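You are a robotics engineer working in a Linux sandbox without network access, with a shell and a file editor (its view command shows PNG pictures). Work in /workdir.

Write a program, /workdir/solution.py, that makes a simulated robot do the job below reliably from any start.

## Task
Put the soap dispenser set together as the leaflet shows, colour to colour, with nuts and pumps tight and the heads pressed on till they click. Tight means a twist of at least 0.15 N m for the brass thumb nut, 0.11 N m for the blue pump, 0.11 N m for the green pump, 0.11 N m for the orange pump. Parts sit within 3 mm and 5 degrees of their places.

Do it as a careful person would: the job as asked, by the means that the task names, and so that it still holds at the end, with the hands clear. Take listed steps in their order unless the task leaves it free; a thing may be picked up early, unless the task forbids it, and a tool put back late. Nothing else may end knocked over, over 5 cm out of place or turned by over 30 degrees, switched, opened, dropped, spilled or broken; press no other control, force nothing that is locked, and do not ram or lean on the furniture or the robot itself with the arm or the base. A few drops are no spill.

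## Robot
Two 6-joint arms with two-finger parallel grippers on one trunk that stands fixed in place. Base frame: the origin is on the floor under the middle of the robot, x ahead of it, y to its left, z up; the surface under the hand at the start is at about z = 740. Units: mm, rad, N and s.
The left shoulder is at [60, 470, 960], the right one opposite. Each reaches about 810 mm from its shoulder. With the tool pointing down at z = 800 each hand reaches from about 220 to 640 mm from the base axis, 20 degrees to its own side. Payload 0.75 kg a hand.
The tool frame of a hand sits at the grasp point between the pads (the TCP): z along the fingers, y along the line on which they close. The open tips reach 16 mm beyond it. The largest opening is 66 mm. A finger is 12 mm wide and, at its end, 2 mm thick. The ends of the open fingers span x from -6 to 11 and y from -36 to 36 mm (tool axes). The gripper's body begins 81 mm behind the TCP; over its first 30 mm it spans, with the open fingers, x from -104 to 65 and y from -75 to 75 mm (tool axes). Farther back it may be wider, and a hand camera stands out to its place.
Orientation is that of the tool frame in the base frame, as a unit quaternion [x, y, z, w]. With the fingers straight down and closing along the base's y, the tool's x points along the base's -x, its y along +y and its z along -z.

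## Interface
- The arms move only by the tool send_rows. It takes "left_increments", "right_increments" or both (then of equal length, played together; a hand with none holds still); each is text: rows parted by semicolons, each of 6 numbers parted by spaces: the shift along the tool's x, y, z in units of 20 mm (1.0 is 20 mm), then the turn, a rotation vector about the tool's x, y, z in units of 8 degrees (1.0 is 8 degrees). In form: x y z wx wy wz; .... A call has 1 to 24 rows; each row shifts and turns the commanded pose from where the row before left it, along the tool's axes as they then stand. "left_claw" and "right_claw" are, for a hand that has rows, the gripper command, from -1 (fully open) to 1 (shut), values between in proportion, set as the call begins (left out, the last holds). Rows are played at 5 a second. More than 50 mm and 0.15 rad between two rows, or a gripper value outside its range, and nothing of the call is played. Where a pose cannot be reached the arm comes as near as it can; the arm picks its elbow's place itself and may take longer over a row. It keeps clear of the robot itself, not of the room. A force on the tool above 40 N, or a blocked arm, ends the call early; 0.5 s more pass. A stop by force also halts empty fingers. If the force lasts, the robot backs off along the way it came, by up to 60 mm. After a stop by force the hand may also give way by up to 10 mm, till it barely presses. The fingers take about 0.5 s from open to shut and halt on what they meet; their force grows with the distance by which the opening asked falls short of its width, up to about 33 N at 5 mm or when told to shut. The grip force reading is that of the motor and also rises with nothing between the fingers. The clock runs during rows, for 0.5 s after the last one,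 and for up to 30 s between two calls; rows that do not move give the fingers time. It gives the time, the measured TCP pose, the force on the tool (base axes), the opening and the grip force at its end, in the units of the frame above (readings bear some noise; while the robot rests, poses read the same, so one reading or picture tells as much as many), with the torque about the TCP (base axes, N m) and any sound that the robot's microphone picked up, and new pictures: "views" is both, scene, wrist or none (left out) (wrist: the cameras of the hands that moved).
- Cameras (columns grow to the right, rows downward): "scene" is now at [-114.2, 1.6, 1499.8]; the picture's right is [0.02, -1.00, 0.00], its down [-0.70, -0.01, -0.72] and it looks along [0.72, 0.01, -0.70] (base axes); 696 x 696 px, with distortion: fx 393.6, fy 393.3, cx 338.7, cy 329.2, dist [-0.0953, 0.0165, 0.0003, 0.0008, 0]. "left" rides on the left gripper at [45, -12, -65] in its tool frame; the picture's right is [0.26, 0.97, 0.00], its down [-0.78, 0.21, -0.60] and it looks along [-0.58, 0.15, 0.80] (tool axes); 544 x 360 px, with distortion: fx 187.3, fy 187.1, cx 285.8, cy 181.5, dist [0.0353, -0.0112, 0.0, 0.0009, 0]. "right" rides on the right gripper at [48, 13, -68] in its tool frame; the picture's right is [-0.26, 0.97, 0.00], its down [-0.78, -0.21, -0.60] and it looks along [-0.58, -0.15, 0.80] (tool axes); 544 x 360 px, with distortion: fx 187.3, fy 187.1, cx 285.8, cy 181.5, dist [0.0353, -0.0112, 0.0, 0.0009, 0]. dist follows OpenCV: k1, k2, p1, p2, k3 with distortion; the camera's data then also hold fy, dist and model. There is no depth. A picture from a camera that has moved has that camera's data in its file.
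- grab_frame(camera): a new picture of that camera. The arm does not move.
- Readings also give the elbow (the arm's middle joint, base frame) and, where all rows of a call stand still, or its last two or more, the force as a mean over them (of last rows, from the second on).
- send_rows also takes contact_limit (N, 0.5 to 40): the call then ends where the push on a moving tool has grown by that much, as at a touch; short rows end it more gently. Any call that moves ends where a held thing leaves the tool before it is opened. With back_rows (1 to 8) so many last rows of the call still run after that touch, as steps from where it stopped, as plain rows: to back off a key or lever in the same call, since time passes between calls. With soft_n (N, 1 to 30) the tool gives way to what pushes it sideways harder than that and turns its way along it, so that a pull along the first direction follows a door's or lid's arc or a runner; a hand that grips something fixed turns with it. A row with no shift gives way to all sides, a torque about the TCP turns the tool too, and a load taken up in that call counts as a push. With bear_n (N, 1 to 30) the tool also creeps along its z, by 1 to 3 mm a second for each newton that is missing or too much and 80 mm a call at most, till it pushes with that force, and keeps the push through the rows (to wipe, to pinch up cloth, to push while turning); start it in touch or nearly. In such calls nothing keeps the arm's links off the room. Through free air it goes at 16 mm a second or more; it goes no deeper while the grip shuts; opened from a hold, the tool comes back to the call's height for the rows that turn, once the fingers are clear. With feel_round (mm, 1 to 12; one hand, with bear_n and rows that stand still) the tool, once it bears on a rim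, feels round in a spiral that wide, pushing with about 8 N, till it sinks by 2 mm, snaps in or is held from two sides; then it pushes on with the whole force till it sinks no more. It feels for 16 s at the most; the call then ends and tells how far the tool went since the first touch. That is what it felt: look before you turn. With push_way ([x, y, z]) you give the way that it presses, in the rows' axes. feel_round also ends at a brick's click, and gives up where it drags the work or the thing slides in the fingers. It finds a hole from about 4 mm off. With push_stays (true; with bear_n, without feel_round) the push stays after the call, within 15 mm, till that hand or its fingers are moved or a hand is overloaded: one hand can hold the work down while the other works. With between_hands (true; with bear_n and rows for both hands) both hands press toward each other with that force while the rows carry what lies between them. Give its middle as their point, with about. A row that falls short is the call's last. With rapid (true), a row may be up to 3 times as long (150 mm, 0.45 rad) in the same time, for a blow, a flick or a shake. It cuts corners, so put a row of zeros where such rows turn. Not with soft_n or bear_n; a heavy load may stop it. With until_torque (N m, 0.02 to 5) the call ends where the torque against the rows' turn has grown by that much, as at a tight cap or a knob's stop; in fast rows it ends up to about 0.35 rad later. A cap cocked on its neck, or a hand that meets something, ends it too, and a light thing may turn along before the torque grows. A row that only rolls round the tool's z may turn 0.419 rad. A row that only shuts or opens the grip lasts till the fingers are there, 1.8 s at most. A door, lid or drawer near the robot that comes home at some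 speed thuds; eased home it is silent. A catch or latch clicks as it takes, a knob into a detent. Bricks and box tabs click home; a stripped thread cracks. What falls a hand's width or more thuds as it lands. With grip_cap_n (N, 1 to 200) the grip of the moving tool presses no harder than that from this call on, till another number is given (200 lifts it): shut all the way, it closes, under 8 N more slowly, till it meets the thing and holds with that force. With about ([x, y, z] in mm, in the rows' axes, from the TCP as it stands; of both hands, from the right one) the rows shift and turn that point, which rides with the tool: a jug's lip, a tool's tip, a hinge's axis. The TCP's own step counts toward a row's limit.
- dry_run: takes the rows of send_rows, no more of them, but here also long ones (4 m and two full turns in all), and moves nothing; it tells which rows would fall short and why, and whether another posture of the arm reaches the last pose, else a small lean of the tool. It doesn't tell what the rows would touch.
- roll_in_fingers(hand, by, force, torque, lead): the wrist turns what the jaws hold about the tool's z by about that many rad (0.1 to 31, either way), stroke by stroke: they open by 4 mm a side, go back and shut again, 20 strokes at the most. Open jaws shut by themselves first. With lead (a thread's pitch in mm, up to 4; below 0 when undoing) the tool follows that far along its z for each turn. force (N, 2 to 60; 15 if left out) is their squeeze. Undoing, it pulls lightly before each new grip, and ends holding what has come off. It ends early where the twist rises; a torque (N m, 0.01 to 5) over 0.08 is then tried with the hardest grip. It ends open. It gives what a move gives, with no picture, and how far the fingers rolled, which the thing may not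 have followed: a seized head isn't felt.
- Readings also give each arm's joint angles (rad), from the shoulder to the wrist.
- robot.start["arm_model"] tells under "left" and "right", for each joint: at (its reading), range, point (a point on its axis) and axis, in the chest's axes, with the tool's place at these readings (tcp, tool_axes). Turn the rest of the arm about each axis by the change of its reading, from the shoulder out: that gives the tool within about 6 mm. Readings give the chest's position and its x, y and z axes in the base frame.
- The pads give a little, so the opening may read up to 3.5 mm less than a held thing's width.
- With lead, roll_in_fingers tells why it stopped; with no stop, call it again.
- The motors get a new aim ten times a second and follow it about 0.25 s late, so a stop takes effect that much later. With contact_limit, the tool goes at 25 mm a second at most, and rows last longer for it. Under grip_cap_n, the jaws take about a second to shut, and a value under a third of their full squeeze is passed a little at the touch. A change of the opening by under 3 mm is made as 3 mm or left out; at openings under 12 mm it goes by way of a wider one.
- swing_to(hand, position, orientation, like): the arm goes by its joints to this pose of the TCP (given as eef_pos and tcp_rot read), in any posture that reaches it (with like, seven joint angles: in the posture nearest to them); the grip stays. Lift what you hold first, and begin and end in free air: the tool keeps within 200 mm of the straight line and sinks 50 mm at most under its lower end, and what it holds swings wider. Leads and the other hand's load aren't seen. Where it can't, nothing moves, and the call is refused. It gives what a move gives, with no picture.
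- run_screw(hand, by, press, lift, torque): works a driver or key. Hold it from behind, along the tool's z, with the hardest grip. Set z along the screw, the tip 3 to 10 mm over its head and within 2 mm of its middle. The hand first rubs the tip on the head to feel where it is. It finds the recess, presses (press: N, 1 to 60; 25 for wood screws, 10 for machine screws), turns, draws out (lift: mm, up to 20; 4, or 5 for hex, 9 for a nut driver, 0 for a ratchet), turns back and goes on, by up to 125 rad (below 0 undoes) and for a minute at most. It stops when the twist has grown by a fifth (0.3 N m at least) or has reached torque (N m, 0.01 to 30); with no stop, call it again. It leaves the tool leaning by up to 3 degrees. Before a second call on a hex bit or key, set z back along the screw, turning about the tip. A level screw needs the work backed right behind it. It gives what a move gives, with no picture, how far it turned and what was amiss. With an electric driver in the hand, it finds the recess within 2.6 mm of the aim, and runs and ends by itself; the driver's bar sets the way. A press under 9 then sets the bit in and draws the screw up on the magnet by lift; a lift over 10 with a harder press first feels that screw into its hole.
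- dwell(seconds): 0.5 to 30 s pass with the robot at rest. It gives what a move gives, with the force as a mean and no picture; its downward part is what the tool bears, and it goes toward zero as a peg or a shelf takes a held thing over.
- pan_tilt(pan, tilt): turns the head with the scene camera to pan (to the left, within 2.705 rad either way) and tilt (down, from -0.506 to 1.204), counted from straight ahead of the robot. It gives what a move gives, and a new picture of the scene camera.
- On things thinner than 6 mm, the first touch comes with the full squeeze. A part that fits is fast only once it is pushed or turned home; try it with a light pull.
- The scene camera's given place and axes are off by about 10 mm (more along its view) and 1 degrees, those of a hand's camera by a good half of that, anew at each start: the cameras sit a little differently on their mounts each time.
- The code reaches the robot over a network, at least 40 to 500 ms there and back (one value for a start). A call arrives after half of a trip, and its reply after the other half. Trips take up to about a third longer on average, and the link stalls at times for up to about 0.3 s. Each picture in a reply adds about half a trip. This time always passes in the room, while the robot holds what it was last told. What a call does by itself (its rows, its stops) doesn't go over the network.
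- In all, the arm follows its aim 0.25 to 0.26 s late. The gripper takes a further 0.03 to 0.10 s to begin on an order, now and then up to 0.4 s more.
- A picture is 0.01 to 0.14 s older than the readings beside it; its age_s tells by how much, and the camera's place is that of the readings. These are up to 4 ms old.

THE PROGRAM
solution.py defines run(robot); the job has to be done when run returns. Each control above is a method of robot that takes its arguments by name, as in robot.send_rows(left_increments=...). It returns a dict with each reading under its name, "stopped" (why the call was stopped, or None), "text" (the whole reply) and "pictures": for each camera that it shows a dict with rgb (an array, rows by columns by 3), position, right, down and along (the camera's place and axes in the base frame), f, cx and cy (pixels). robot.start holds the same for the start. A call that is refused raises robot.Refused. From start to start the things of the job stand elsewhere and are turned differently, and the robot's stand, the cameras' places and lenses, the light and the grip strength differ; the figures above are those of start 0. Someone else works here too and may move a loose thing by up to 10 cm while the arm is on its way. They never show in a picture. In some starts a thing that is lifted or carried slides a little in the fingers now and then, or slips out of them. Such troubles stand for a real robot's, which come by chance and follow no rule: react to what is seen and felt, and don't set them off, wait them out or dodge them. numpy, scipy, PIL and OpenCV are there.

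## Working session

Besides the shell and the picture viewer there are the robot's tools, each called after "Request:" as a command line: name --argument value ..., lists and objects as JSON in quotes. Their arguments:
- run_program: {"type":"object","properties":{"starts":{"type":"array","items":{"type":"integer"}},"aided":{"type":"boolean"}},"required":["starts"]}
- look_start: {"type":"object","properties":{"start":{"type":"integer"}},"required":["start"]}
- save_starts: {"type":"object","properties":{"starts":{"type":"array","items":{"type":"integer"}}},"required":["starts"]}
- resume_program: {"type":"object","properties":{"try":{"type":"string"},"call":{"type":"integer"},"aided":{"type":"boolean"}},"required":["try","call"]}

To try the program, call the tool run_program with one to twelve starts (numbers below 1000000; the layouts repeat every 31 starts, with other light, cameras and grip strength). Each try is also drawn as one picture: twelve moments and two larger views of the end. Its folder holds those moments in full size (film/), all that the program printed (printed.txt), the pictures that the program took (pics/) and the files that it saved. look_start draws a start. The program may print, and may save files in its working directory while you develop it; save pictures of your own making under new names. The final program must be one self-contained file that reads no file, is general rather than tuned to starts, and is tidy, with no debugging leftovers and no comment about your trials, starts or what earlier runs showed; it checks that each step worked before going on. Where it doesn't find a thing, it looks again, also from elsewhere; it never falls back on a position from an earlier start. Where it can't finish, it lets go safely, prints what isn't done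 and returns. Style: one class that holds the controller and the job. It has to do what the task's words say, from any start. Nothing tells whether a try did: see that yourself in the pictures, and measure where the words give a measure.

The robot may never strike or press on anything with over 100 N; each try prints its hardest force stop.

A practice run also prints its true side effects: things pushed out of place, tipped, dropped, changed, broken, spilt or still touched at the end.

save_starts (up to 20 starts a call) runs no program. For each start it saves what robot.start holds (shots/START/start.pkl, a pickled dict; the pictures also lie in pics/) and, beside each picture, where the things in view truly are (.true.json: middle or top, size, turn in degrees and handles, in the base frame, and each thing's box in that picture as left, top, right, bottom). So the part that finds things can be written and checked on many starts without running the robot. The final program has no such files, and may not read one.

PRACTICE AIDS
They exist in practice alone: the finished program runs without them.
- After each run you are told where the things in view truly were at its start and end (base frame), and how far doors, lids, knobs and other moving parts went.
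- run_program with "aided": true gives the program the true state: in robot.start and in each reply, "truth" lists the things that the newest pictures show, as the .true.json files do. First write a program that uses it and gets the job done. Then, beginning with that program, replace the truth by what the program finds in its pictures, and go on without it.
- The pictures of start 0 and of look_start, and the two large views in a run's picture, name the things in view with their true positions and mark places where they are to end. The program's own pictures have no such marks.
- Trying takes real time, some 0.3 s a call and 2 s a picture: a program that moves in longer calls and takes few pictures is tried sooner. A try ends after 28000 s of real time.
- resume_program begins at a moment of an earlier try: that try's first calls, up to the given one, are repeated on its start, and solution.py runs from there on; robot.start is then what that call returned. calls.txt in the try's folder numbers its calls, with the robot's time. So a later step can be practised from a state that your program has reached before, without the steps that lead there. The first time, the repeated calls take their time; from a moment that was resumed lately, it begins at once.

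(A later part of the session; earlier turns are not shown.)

```bash
cd /workdir && ls -la . src dev && wc -l src/*
```

```text
.:
total 116
drwxr-xr-x 10 agent agent  4096 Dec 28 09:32 .
drwxr-xr-x 22 root  root   4096 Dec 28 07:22 ..
-rw-r--r--  1 agent agent   246 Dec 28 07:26 crop.py
drwxr-xr-x  2 agent agent  4096 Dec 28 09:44 dev
-rwxr-xr-x  1 agent agent    72 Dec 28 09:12 mk.sh
drwxr-xr-x  2 agent agent  4096 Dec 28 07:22 pics
drwxr-xr-x 51 agent agent  4096 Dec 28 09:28 runs
drwxr-xr-x 33 agent agent  4096 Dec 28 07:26 shots
-rw-r--r--  1 agent agent 61367 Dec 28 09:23 solution.py
drwxr-xr-x  2 agent agent  4096 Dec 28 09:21 src
drwxr-xr-x  3 agent agent  4096 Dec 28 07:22 start0
drwxr-xr-x  2 agent agent  4096 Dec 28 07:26 v
drwxr-xr-x  2 agent agent  4096 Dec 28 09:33 worlds

dev:
total 244
drwxr-xr-x  2 agent agent 4096 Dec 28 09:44 .
drwxr-xr-x 10 agent agent 4096 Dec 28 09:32 ..
-rw-r--r--  1 agent agent 4288 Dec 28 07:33 ba.py
-rw-r--r--  1 agent agent  546 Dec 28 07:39 cal.py
-rw-r--r--  1 agent agent 4754 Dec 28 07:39 ctl.py
-rw-r--r--  1 agent agent 1187 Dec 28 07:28 e1.py
-rw-r--r--  1 agent agent 1141 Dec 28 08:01 e10.py
-rw-r--r--  1 agent agent 1503 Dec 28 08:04 e11.py
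-rw-r--r--  1 agent agent 1018 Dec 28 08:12 e12.py
-rw-r--r--  1 agent agent 1956 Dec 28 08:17 e13.py
-rw-r--r--  1 agent agent 1158 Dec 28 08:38 e14.py
-rw-r--r--  1 agent agent 1179 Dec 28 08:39 e15.py
-rw-r--r--  1 agent agent 1240 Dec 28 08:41 e16.py
-rw-r--r--  1 agent agent 1808 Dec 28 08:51 e17.py
-rw-r--r--  1 agent agent 1249 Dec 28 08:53 e18.py
-rw-r--r--  1 agent agent  832 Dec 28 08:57 e19.py
-rw-r--r--  1 agent agent 1072 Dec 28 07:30 e2.py
-rw-r--r--  1 agent agent 1489 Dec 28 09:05 e20.py
-rw-r--r--  1 agent agent  808 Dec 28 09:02 e21.py
-rw-r--r--  1 agent agent  888 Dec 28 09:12 e22.py
-rw-r--r--  1 agent agent  406 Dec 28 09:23 e23.py
-rw-r--r--  1 agent agent  572 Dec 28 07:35 e3.py
-rw-r--r--  1 agent agent  950 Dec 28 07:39 e4.py
-rw-r--r--  1 agent agent 1736 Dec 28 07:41 e5.py
-rw-r--r--  1 agent agent 2038 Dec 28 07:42 e6.py
-rw-r--r--  1 agent agent  799 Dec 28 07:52 e7.py
-rw-r--r--  1 agent agent 1086 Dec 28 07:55 e8.py
-rw-r--r--  1 agent agent 1239 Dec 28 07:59 e9.py
-rw-r--r--  1 agent agent  963 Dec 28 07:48 f1.py
-rw-r--r--  1 agent agent 1212 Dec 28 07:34 fitk.py
-rw-r--r--  1 agent agent 3297 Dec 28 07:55 fitshape.py
-rw-r--r--  1 agent agent  834 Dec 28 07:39 getcal.py
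-rw-r--r--  1 agent agent 2533 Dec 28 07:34 kin.py
-rw-r--r--  1 agent agent 2934 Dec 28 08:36 lab.py
-rw-r--r--  1 agent agent 1923 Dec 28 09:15 off.py
-rw-r--r--  1 agent agent 1013 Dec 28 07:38 ortho.py
-rw-r--r--  1 agent agent  185 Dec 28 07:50 s1.py
-rw-r--r--  1 agent agent 1209 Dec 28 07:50 s2.py
-rw-r--r--  1 agent agent 1164 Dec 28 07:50 s3.py
-rw-r--r--  1 agent agent  699 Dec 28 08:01 sh.py
-rw-r--r--  1 agent agent 1412 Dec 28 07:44 show.py
-rw-r--r--  1 agent agent 1026 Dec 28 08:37 t1.py
-rw-r--r--  1 agent agent  576 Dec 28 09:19 t10.py
-rw-r--r--  1 agent agent  151 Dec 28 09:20 t11.py
-rw-r--r--  1 agent agent 2449 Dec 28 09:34 t12.py
-rw-r--r--  1 agent agent 2066 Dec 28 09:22 t13.py
-rw-r--r--  1 agent agent  803 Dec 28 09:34 t14.py
-rw-r--r--  1 agent agent 1948 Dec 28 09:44 t15.py
-rw-r--r--  1 agent agent  551 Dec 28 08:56 t2.py
-rw-r--r--  1 agent agent  828 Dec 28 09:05 t3.py
-rw-r--r--  1 agent agent  561 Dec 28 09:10 t4.py
-rw-r--r--  1 agent agent  258 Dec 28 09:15 t5.py
-rw-r--r--  1 agent agent  978 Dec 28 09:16 t6.py
-rw-r--r--  1 agent agent 2466 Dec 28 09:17 t7.py
-rw-r--r--  1 agent agent  878 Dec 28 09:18 t8.py
-rw-r--r--  1 agent agent  389 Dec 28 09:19 t9.py
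-rw-r--r--  1 agent agent 2254 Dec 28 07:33 vis.py
-rw-r--r--  1 agent agent 4306 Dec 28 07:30 xlib.py

src:
total 84
drwxr-xr-x  2 agent agent  4096 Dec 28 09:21 .
drwxr-xr-x 10 agent agent  4096 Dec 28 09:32 ..
-rw-r--r--  1 agent agent 10485 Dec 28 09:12 a_geom.py
-rw-r--r--  1 agent agent  6969 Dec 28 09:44 b_shapes.py
-rw-r--r--  1 agent agent 14724 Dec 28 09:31 c_vision.py
-rw-r--r--  1 agent agent  7199 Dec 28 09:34 c_wsearch.py
-rw-r--r--  1 agent agent 14812 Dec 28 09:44 d_plan.py
-rw-r--r--  1 agent agent  8133 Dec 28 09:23 e_motion.py
-rw-r--r--  1 agent agent  6665 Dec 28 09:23 f_survey.py
  277 src/a_geom.py
  127 src/b_shapes.py
  286 src/c_vision.py
  121 src/c_wsearch.py
  268 src/d_plan.py
  172 src/e_motion.py
  121 src/f_survey.py
 1372 total
```

```bash
cd /workdir && cat src/a_geom.py src/b_shapes.py
```

```text
"""Puts the soap dispenser set together with two arms.

The hands first calibrate their joints and cameras on the stand and survey the
table. Every part is then found again from close by, gripped, measured in the
fingers and fitted, in the leaflet's order: bottles, neck bar, nuts, pumps and
heads. Each step is checked by sight or touch before the next one begins.

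Lengths are in mm, angles in rad unless a name says degrees. A pose is a 4 x 4
matrix in the base frame.
"""
from functools import lru_cache
from types import SimpleNamespace as Record

import cv2
import numpy as np
from scipy.ndimage import map_coordinates
from scipy.optimize import least_squares
from scipy.spatial import ConvexHull
from scipy.spatial.transform import Rotation

# ---------------------------------------------------------------- geometry

UP = np.array([0.0, 0.0, 1.0])


def rot_x(a):
    c, s = np.cos(a), np.sin(a)
    return np.array([[1, 0, 0], [0, c, -s], [0, s, c]])


def rot_y(a):
    c, s = np.cos(a), np.sin(a)
    return np.array([[c, 0, s], [0, 1, 0], [-s, 0, c]])


def rot_z(a):
    c, s = np.cos(a), np.sin(a)
    return np.array([[c, -s, 0], [s, c, 0], [0, 0, 1]])


def pose(rotation=None, position=(0, 0, 0)):
    T = np.eye(4)
    if rotation is not None:
        T[:3, :3] = rotation
    T[:3, 3] = position
    return T


def inverse(T):
    return pose(T[:3, :3].T, -T[:3, :3].T @ T[:3, 3])


def apply(T, points):
    return np.asarray(points, float) @ T[:3, :3].T + T[:3, 3]


def shifted(T, by):
    return pose(T[:3, :3], T[:3, 3] + by)


def to_pose(v):
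    """The pose of a shift and a rotation vector."""
    return pose(cv2.Rodrigues(np.array(v[3:6], float))[0], v[:3])


def to_vector(T):
    return np.r_[T[:3, 3], Rotation.from_matrix(T[:3, :3]).as_rotvec()]


def nudged(T, v):
    """T shifted and turned about its own origin, both in base axes."""
    return pose(to_pose(v)[:3, :3] @ T[:3, :3], T[:3, 3] + v[:3])


def turned_about(T, point, angle):
    """T turned about the vertical through a point."""
    return pose(rot_z(angle), point - rot_z(angle) @ point) @ T


def between(A, B, share):
    turn = to_vector(inverse(A) @ B)[3:] * share
    return pose(A[:3, :3] @ to_pose(np.r_[0, 0, 0, turn])[:3, :3],
                A[:3, 3] + share * (B[:3, 3] - A[:3, 3]))


def straight(A, B, step):
    """Poses from A (left out) to B, about a step apart."""
    move = to_vector(inverse(A) @ B)
    count = int(max(np.linalg.norm(move[:3]), 200 * np.linalg.norm(move[3:])) / step) + 1
    return [between(A, B, k / count) for k in range(1, count + 1)]


def unit(v):
    return v / (np.linalg.norm(v, axis=-1, keepdims=True) + 1e-12)


def wrap(angle, period=2 * np.pi):
    return (angle + period / 2) % period - period / 2


def heading(T):
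    return np.arctan2(T[1, 0], T[0, 0])


def lean(T):
    """Degrees between a pose's z axis and the vertical."""
    return np.degrees(np.arccos(np.clip(T[2, 2], -1, 1)))


def tool_axes(azimuth, tilt, roll=0.0):
    """A tool that points down, tilted toward an azimuth and rolled about its z."""
    return rot_z(azimuth) @ rot_y(np.pi - tilt) @ rot_z(roll)


# -------------------------------------------------------------- kinematics

HANDS = ("left", "right")
OTHER = {"left": "right", "right": "left"}
MIRROR = {"left": -1.0, "right": 1.0}
SHOULDER = {"left": np.array([60.0, 470, 960]), "right": np.array([60.0, -470, 960])}
UPPER_ARM = np.array([60.0, 0, 300])
FOREARM, HAND_LENGTH = 300.0, 199.7
JOINT_LOW = np.array([-3.0, -1.7, 0.36, -2.95, -1.75, -2.97])
JOINT_HIGH = np.array([3.0, 1.17, 2.9, 2.95, 2.1, 2.97])


def links(hand, q):
    """Axes of the arm's links, with the elbow's and the wrist's place."""
    s = MIRROR[hand]
    waist = rot_z(s * q[0])
    upper = waist @ rot_y(q[1])
    fore = upper @ rot_y(q[2])
    rolled = fore @ rot_z(s * q[3])
    bent = rolled @ rot_y(q[4])
    elbow = SHOULDER[hand] + upper @ UPPER_ARM
    return (upper, fore, rolled, bent, bent @ rot_z(s * q[5])), elbow, elbow + FOREARM * fore[:, 2]


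def forward(hand, q):
    axes, _, wrist = links(hand, q)
    return pose(axes[4], wrist + HAND_LENGTH * axes[4][:, 2])


def joint_lines(hand, q):
    """A point on each joint's axis, and its direction."""
    (upper, fore, rolled, bent, _), elbow, wrist = links(hand, q)
    s = MIRROR[hand]
    return (np.array([SHOULDER[hand], SHOULDER[hand], elbow, wrist, wrist, wrist]),
            np.array([s * UP, upper[:, 1], upper[:, 1], s * fore[:, 2], rolled[:, 1], s * bent[:, 2]]))


def jacobian(hand, q, point):
    places, axes = joint_lines(hand, q)
    return np.vstack([np.cross(axes, point - places).T, axes.T])


def gravity_torque(hand, q):
    """N m that the arm's own weight puts on each joint."""
    (upper, fore, _, bent, tool), elbow, wrist = links(hand, q)
    places, axes = joint_lines(hand, q)
    torque = np.zeros(6)
    for joints, mass, centre in ((2, 0.79, SHOULDER[hand] + upper @ [21, 0, 206]),
                                 (3, 0.32, elbow + 106 * fore[:, 2]),
                                 (4, 0.41, elbow + 251 * fore[:, 2]),
                                 (5, 0.12, wrist + 47 * bent[:, 2]),
                                 (6, 0.60, wrist + tool @ [-22, 0, 120])):
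        arm = centre - places[:joints]
        torque[:joints] += 0.00981 * mass * (axes[:joints, 1] * arm[:, 0] - axes[:joints, 0] * arm[:, 1])
    return torque


def postures(hand, poses):
    """Joint angles for many tool poses, shaped (pose, wrist flip, joint); NaN where out of reach."""
    s, upper = MIRROR[hand], np.linalg.norm(UPPER_ARM)
    R = poses[:, :3, :3]
    wrist = poses[:, :3, 3] - HAND_LENGTH * R[:, :, 2] - SHOULDER[hand]
    azimuth = np.arctan2(wrist[:, 1], wrist[:, 0])
    cosine = ((wrist ** 2).sum(1) - upper ** 2 - FOREARM ** 2) / (2 * upper * FOREARM)
    bend = np.arccos(np.clip(cosine, -1, 1))
    pitch = (np.arctan2(np.hypot(wrist[:, 0], wrist[:, 1]), wrist[:, 2])
             - np.arctan2(FOREARM * np.sin(bend), upper + FOREARM * np.cos(bend)))
    kink = np.arctan2(UPPER_ARM[0], UPPER_ARM[2])
    ca, sa, cp, sp = np.cos(azimuth), np.sin(azimuth), np.cos(pitch + bend), np.sin(pitch + bend)
    M = np.array([[ca * cp, sa * cp, -sp], [-sa, ca, 0 * sa], [ca * sp, sa * sp, cp]]).transpose(2, 0, 1) @ R
    q = np.stack([np.stack([s * azimuth, pitch - kink, bend + kink,
                            s * np.arctan2(f * M[:, 1, 2], f * M[:, 0, 2]),
                            f * np.arccos(np.clip(M[:, 2, 2], -1, 1)),
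                            s * np.arctan2(f * M[:, 2, 1], -f * M[:, 2, 0])], 1) for f in (1, -1)], 1)
    q[((q < JOINT_LOW) | (q > JOINT_HIGH)).any(2)] = np.nan
    return q


def joint_path(hand, poses, q):
    """Joint angles that follow poses from q on without a jump; None where the arm can't."""
    path = []
    for options in postures(hand, np.array(poses)):
        jumps = np.nan_to_num(np.abs(options - q).max(1), nan=9)
        if jumps.min() > 0.6:
            return None
        q = options[jumps.argmin()]
        path.append(q)
    return path


# ------------------------------------------------------------ convex pieces

def convex(points, colour):
    """A convex piece: corners, face planes, and edges with the faces on either side."""
    points = np.asarray(points, float)
    hull = ConvexHull(points)
    face, k = np.nonzero(hull.neighbors > np.arange(len(hull.neighbors))[:, None])
    near, far = hull.equations[face], hull.equations[hull.neighbors[face, k]]
    sharp = (near[:, :3] * far[:, :3]).sum(1) < 0.99999
    corners = points[hull.vertices]
    centre = (corners.min(0) + corners.max(0)) / 2
    return Record(corners=corners, colour=colour, planes=np.unique(hull.equations.round(5), axis=0),
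                  start=points[hull.simplices[face, (k + 1) % 3]][sharp],
                  end=points[hull.simplices[face, (k + 2) % 3]][sharp],
                  near=near[sharp], far=far[sharp], centre=centre, half=corners.max(0) - centre, round=False,
                  radius=np.linalg.norm(corners - centre, axis=1).max())


def box(x, y, z, colour):
    return convex([(a, b, c) for a in x for b in y for c in z], colour)


def ring(rx, ry, z, centre=(0, 0), sides=24):
    a = np.arange(sides) * 2 * np.pi / sides
    return np.c_[centre[0] + rx * np.cos(a), centre[1] + ry * np.sin(a), np.full(sides, float(z))]


def lathe(profile, colour, centre=(0, 0), sides=24):
    """A piece about the z axis from rows of (z, radius) or (z, x radius, y radius)."""
    grow = 2 / (1 + np.cos(np.pi / sides))
    piece = convex(np.vstack([ring(grow * row[1], grow * row[-1], row[0], centre, sides)
                              for row in profile]), colour)
    piece.round = True
    return piece


def along_edges(start, end, spacing):
    """Points along line segments, with the number of the segment that each lies on."""
    length = np.linalg.norm(end - start, axis=1)
    reach = np.r_[0, np.cumsum(length)]
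    at = np.arange(spacing / 2, reach[-1], spacing)
    index = np.searchsorted(reach, at) - 1
    share = (at - reach[index]) / length[index]
    return start[index] + share[:, None] * (end - start)[index], index


def distance_to(piece, points):
    """About how far points lie outside a piece; a round one counts as the cylinder that holds it."""
    off = np.abs(points - piece.centre)
    if piece.round:
        squeeze = piece.half[0] / piece.half[1]
        beyond = np.stack([np.hypot(off[:, 0], off[:, 1] * squeeze) - piece.half[0], off[:, 2] - piece.half[2]])
    else:
        beyond = (off - piece.half).T
    distance = np.sqrt((np.maximum(beyond, 0) ** 2).sum(0)) + np.minimum(beyond.max(0), 0)
    if not piece.round and np.abs(piece.planes[:, :3]).max(1).min() < 0.999:
        distance = np.maximum(distance, (points @ piece.planes[:, :3].T + piece.planes[:, 3]).max(1))
    return distance


def pierces(piece, eye, points, limit=1.0, margin=0.0):
    """Which rays from the eye to the points meet the piece before that share of their length."""
    rays = points - eye
    hit = np.zeros(len(points), bool)
    near = np.linalg.norm(np.cross(unit(rays), piece.centre - eye), axis=1) < piece.radius + abs(margin)
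    if near.any():
        slope = rays[near] @ piece.planes[:, :3].T + 1e-12
        t = (margin - piece.planes[:, :3] @ eye - piece.planes[:, 3]) / slope
        enter, leave = np.where(slope < 0, t, 0).max(1), np.where(slope > 0, t, np.inf).min(1)
        hit[near] = (enter < leave) & (enter < limit)
    return hit


# ------------------------------------------------------ the set and the hand

TABLE = 740.0
COLOURS = ("blue", "green", "orange")
WELLS = {"blue": 85.0, "green": 0.0, "orange": -85.0}
POSTS = (143.0, -143.0)
WELL_FLOOR, POST_TOP, STUD_TOP = 10.0, 107.0, 125.5
NECK_TOP = WELL_FLOOR + 120


def shape(kind, colour, pieces, holes=(), blank=None):
    corners = np.vstack([piece.corners for piece in pieces])
    coloured = [piece for piece in pieces if piece.colour == colour]
    middle = np.average([piece.centre for piece in coloured], 0, [piece.half.prod() for piece in coloured])
    return Record(kind=kind, colour=colour, pieces=pieces, holes=holes, blank=blank, corners=corners,
                  low=corners.min(0), high=corners.max(0), coloured=coloured, middle=middle)


def bottle_shape(colour):
    return shape("bottle", colour, [
        lathe([(0, 23, 33.7), (5, 23.3, 34.6), (56, 23.3, 34.6), (64, 22.6, 32), (72, 21.2, 28.4)], colour, sides=32),
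        lathe([(72, 21.2, 28.4), (79, 19.1, 24.3), (86, 16.4, 19.3)], colour, sides=32),
        lathe([(86, 16.4, 19.3), (96, 11.2, 11.2)], colour, sides=32),
        lathe([(96, 11), (120, 11)], colour)], blank=box((-25, 25), (-22, 22), (12, 52), None))


def pump_shape(colour):
    return shape("pump", colour, [
        lathe([(0, 15), (18, 15)], colour), lathe([(18, 7.5), (26, 7.5)], colour, sides=16),
        lathe([(26, 4), (38, 4)], "white", sides=16), lathe([(-30, 2), (-18.6, 6), (0, 6)], "white", sides=16),
        lathe([(-98, 2), (-30, 2)], "white", sides=12)])


def head_shape(colour):
    spout = [(x, side * half, z) for x, half in ((8, 7.3), (35.5, 3)) for side in (1, -1) for z in (15, 21.5)]
    return shape("head", colour, [lathe([(13, 13), (21.3, 13), (23, 11.2)], colour),
                                  lathe([(0, 8), (13, 8)], colour, sides=16), convex(spout, colour)])


BOTTLES = {colour: bottle_shape(colour) for colour in COLOURS}
PUMPS = {colour: pump_shape(colour) for colour in COLOURS}
HEADS = {colour: head_shape(colour) for colour in COLOURS}
NUT = shape("nut", "brass", [lathe([(6, 12), (17, 12)], "brass"), lathe([(0, 7.6), (6, 7.6)], "brass", sides=16)],
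            [(0, 0, 17, 2.9), (0, 0, 0, 2.9)])
STAND = shape("stand", "dark", [box((-42.5, 42.5), (-160, 160), (0, 30), "dark")]
              + [lathe([(30, 6.5), (POST_TOP, 6.5)], "metal", (0, y), 16) for y in POSTS]
              + [lathe([(POST_TOP, 3), (STUD_TOP, 3)], "metal", (0, y), 12) for y in POSTS])
BAR = shape("bar", "metal", [box((-21, 21), (-158, 158), (0, 6), "metal")],
            [(0, y, 6, 13) for y in WELLS.values()] + [(0, y, 6, 3.5) for y in POSTS])
REST = shape("rest", "wood", [box((-30, 30), (y - 6, y + 6), (0, 16), "wood") for y in (110, -110)]
             + [box((-6, 6), (-104, 104), (0, 4), "wood")])
PEG_BOARD = shape("peg board", "wood", [box((-30, 30), (-100, 100), (0, 12), "wood")]
                  + [lathe([(12, 7), (24, 3)], None, (0, y), 8) for y in (-65, 0, 65)])
HOLDER = shape("holder", "metal", [box((-20, 20), (-105, 105), (105, 108), "metal"),
                                   box((-40, 40), (-105, 105), (0, 4), "metal")]
               + [box((-20, 20), (y - 2, y + 2), (4, 105), "metal") for y in (103, -103)],
               [(0, y, 108, 7) for y in (-70, 0, 70)])
LEAFLET = shape("leaflet", "white", [convex([(x + dx, y, z) for x, z in ((0, 0), (134, 265)) for dx in (0, 2)
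                                             for y in (-210, 210)], "white")])

SEATS = {"neck bar": (0, POST_TOP), "left nut": (POSTS[0], 119.5), "right nut": (POSTS[1], 119.5),
         **{f"{colour} {kind}": (WELLS[colour], z) for colour in COLOURS
            for kind, z in (("bottle", WELL_FLOOR), ("pump", 120.0), ("head", 143.5))}}
RESTING = {"bar": [pose()],
           "bottle": [pose(), pose(rot_y(np.pi / 2), (0, 0, 23.3))],
           "nut": [pose(), pose(rot_x(np.pi), (0, 0, 17)), pose(rot_y(np.pi / 2), (0, 0, 12))],
           "pump": [pose(rot_y(1.54), (0, 0, 14.8)), pose(rot_y(1.33), (0, 0, 14.6))],
           "head": [pose(), pose(rot_x(np.pi), (0, 0, 23)), pose(rot_y(0.5), (0, 0, 3.9))]
           + [pose(rot_y(0.29) @ rot_x(side * np.pi / 2), (0, 0, 13)) for side in (1, -1)]}

PAD = np.array([3.0, 0.0, 10.0])
OPEN = 66.0
MOUNTS = {"left": to_pose([47.8, -12.2, -67.4, -0.544, -0.419, 1.263]),
          "right": to_pose([47.8, 12.7, -68.7, -0.448, -0.583, 1.760])}


def finger_ends(gap):
    """The tapering ends of the fingers, as the hand's camera sees them."""
    corners = [(x, y, z) for z, xs, ys in ((16.85, (-2.2, 7.6), (0.2, 1.45)), (-30, (-17.1, 17.9), (3.8, 20.6)))
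               for x in xs for y in ys]
    return shape("fingers", "dark", [convex([(x, side * (gap / 2 + y), z) for x, y, z in corners], "dark")
                                     for side in (1, -1)])


def finger_roots(gap):
    return [box(x, (side * (gap / 2 + 1), side * (gap / 2 + 30)), z, None) for side in (1, -1)
            for x, z in (((10, 37), (-60, -33)), ((-30, 23), (-60, -29)))]


def filled(x, y, z, radius):
    """Balls (x, y, z, radius) that fill a box."""
    axes = [np.linspace(low + radius, high - radius, max(2, int(np.ceil((high - low) / (1.4 * radius)))))
            if high - low > 2 * radius else [(low + high) / 2] for low, high in (x, y, z)]
    return [(a, b, c, 1.15 * radius) for a in axes[0] for b in axes[1] for c in axes[2]]


@lru_cache(maxsize=None)
def hand_balls(gap):
    """The gripper as balls in the tool frame."""
    balls = (filled((-38, 32), (-78, 78), (-101, -72), 14.5) + filled((44, 68), (-26, 26), (-94, -68), 12)
             + filled((-118, -40), (-26, 26), (-141, -90), 18) + filled((-42, 42), (-36, 36), (-150, -100), 24)
             + [(0, 0, -175, 36), (0, 0, -205, 36)])
    finger = filled((-28, 32), (4, 32), (-72, -34), 14)
    for z in (15.2, 12, 8.5, 4.5, 0, -5, -11, -18, -26):
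        share = (16.5 - z) / 46.5
        radius = max(1.4, 0.8 + 8.5 * share)
        low, high = -2.4 - 15 * share + radius, 7.8 + 11 * share - radius
        finger += [(x, 3.6 * share + radius, z, radius) for x in np.linspace(low, high, 3)]
    return np.array(balls + [(x, side * (gap / 2 + y), z, r) for side in (1, -1) for x, y, z, r in finger])


def part_balls(model):
    """A part as balls in its own frame."""
    balls = []
    for piece in model.pieces:
        radius = max(piece.half.min(), 3.0)
        apart = max(radius, piece.half.max() / 11)
        spans = [np.linspace(-1, 1, int(np.ceil(2 * (half - radius) / apart)) + 1) * (half - radius)
                 if half > radius + 0.5 else [0.0] for half in piece.half]
        grid = np.array([(x, y, z) for x in spans[0] for y in spans[1] for z in spans[2]])
        if piece.round and len(spans[0]) > 1:
            size = np.abs(grid[:, :2]).max(0)
            grid[:, :2] /= np.maximum(np.linalg.norm(grid[:, :2] / size, axis=1), 1)[:, None]
        balls += [(*(piece.centre + point), radius) for point in grid]
    return np.array(balls)
```

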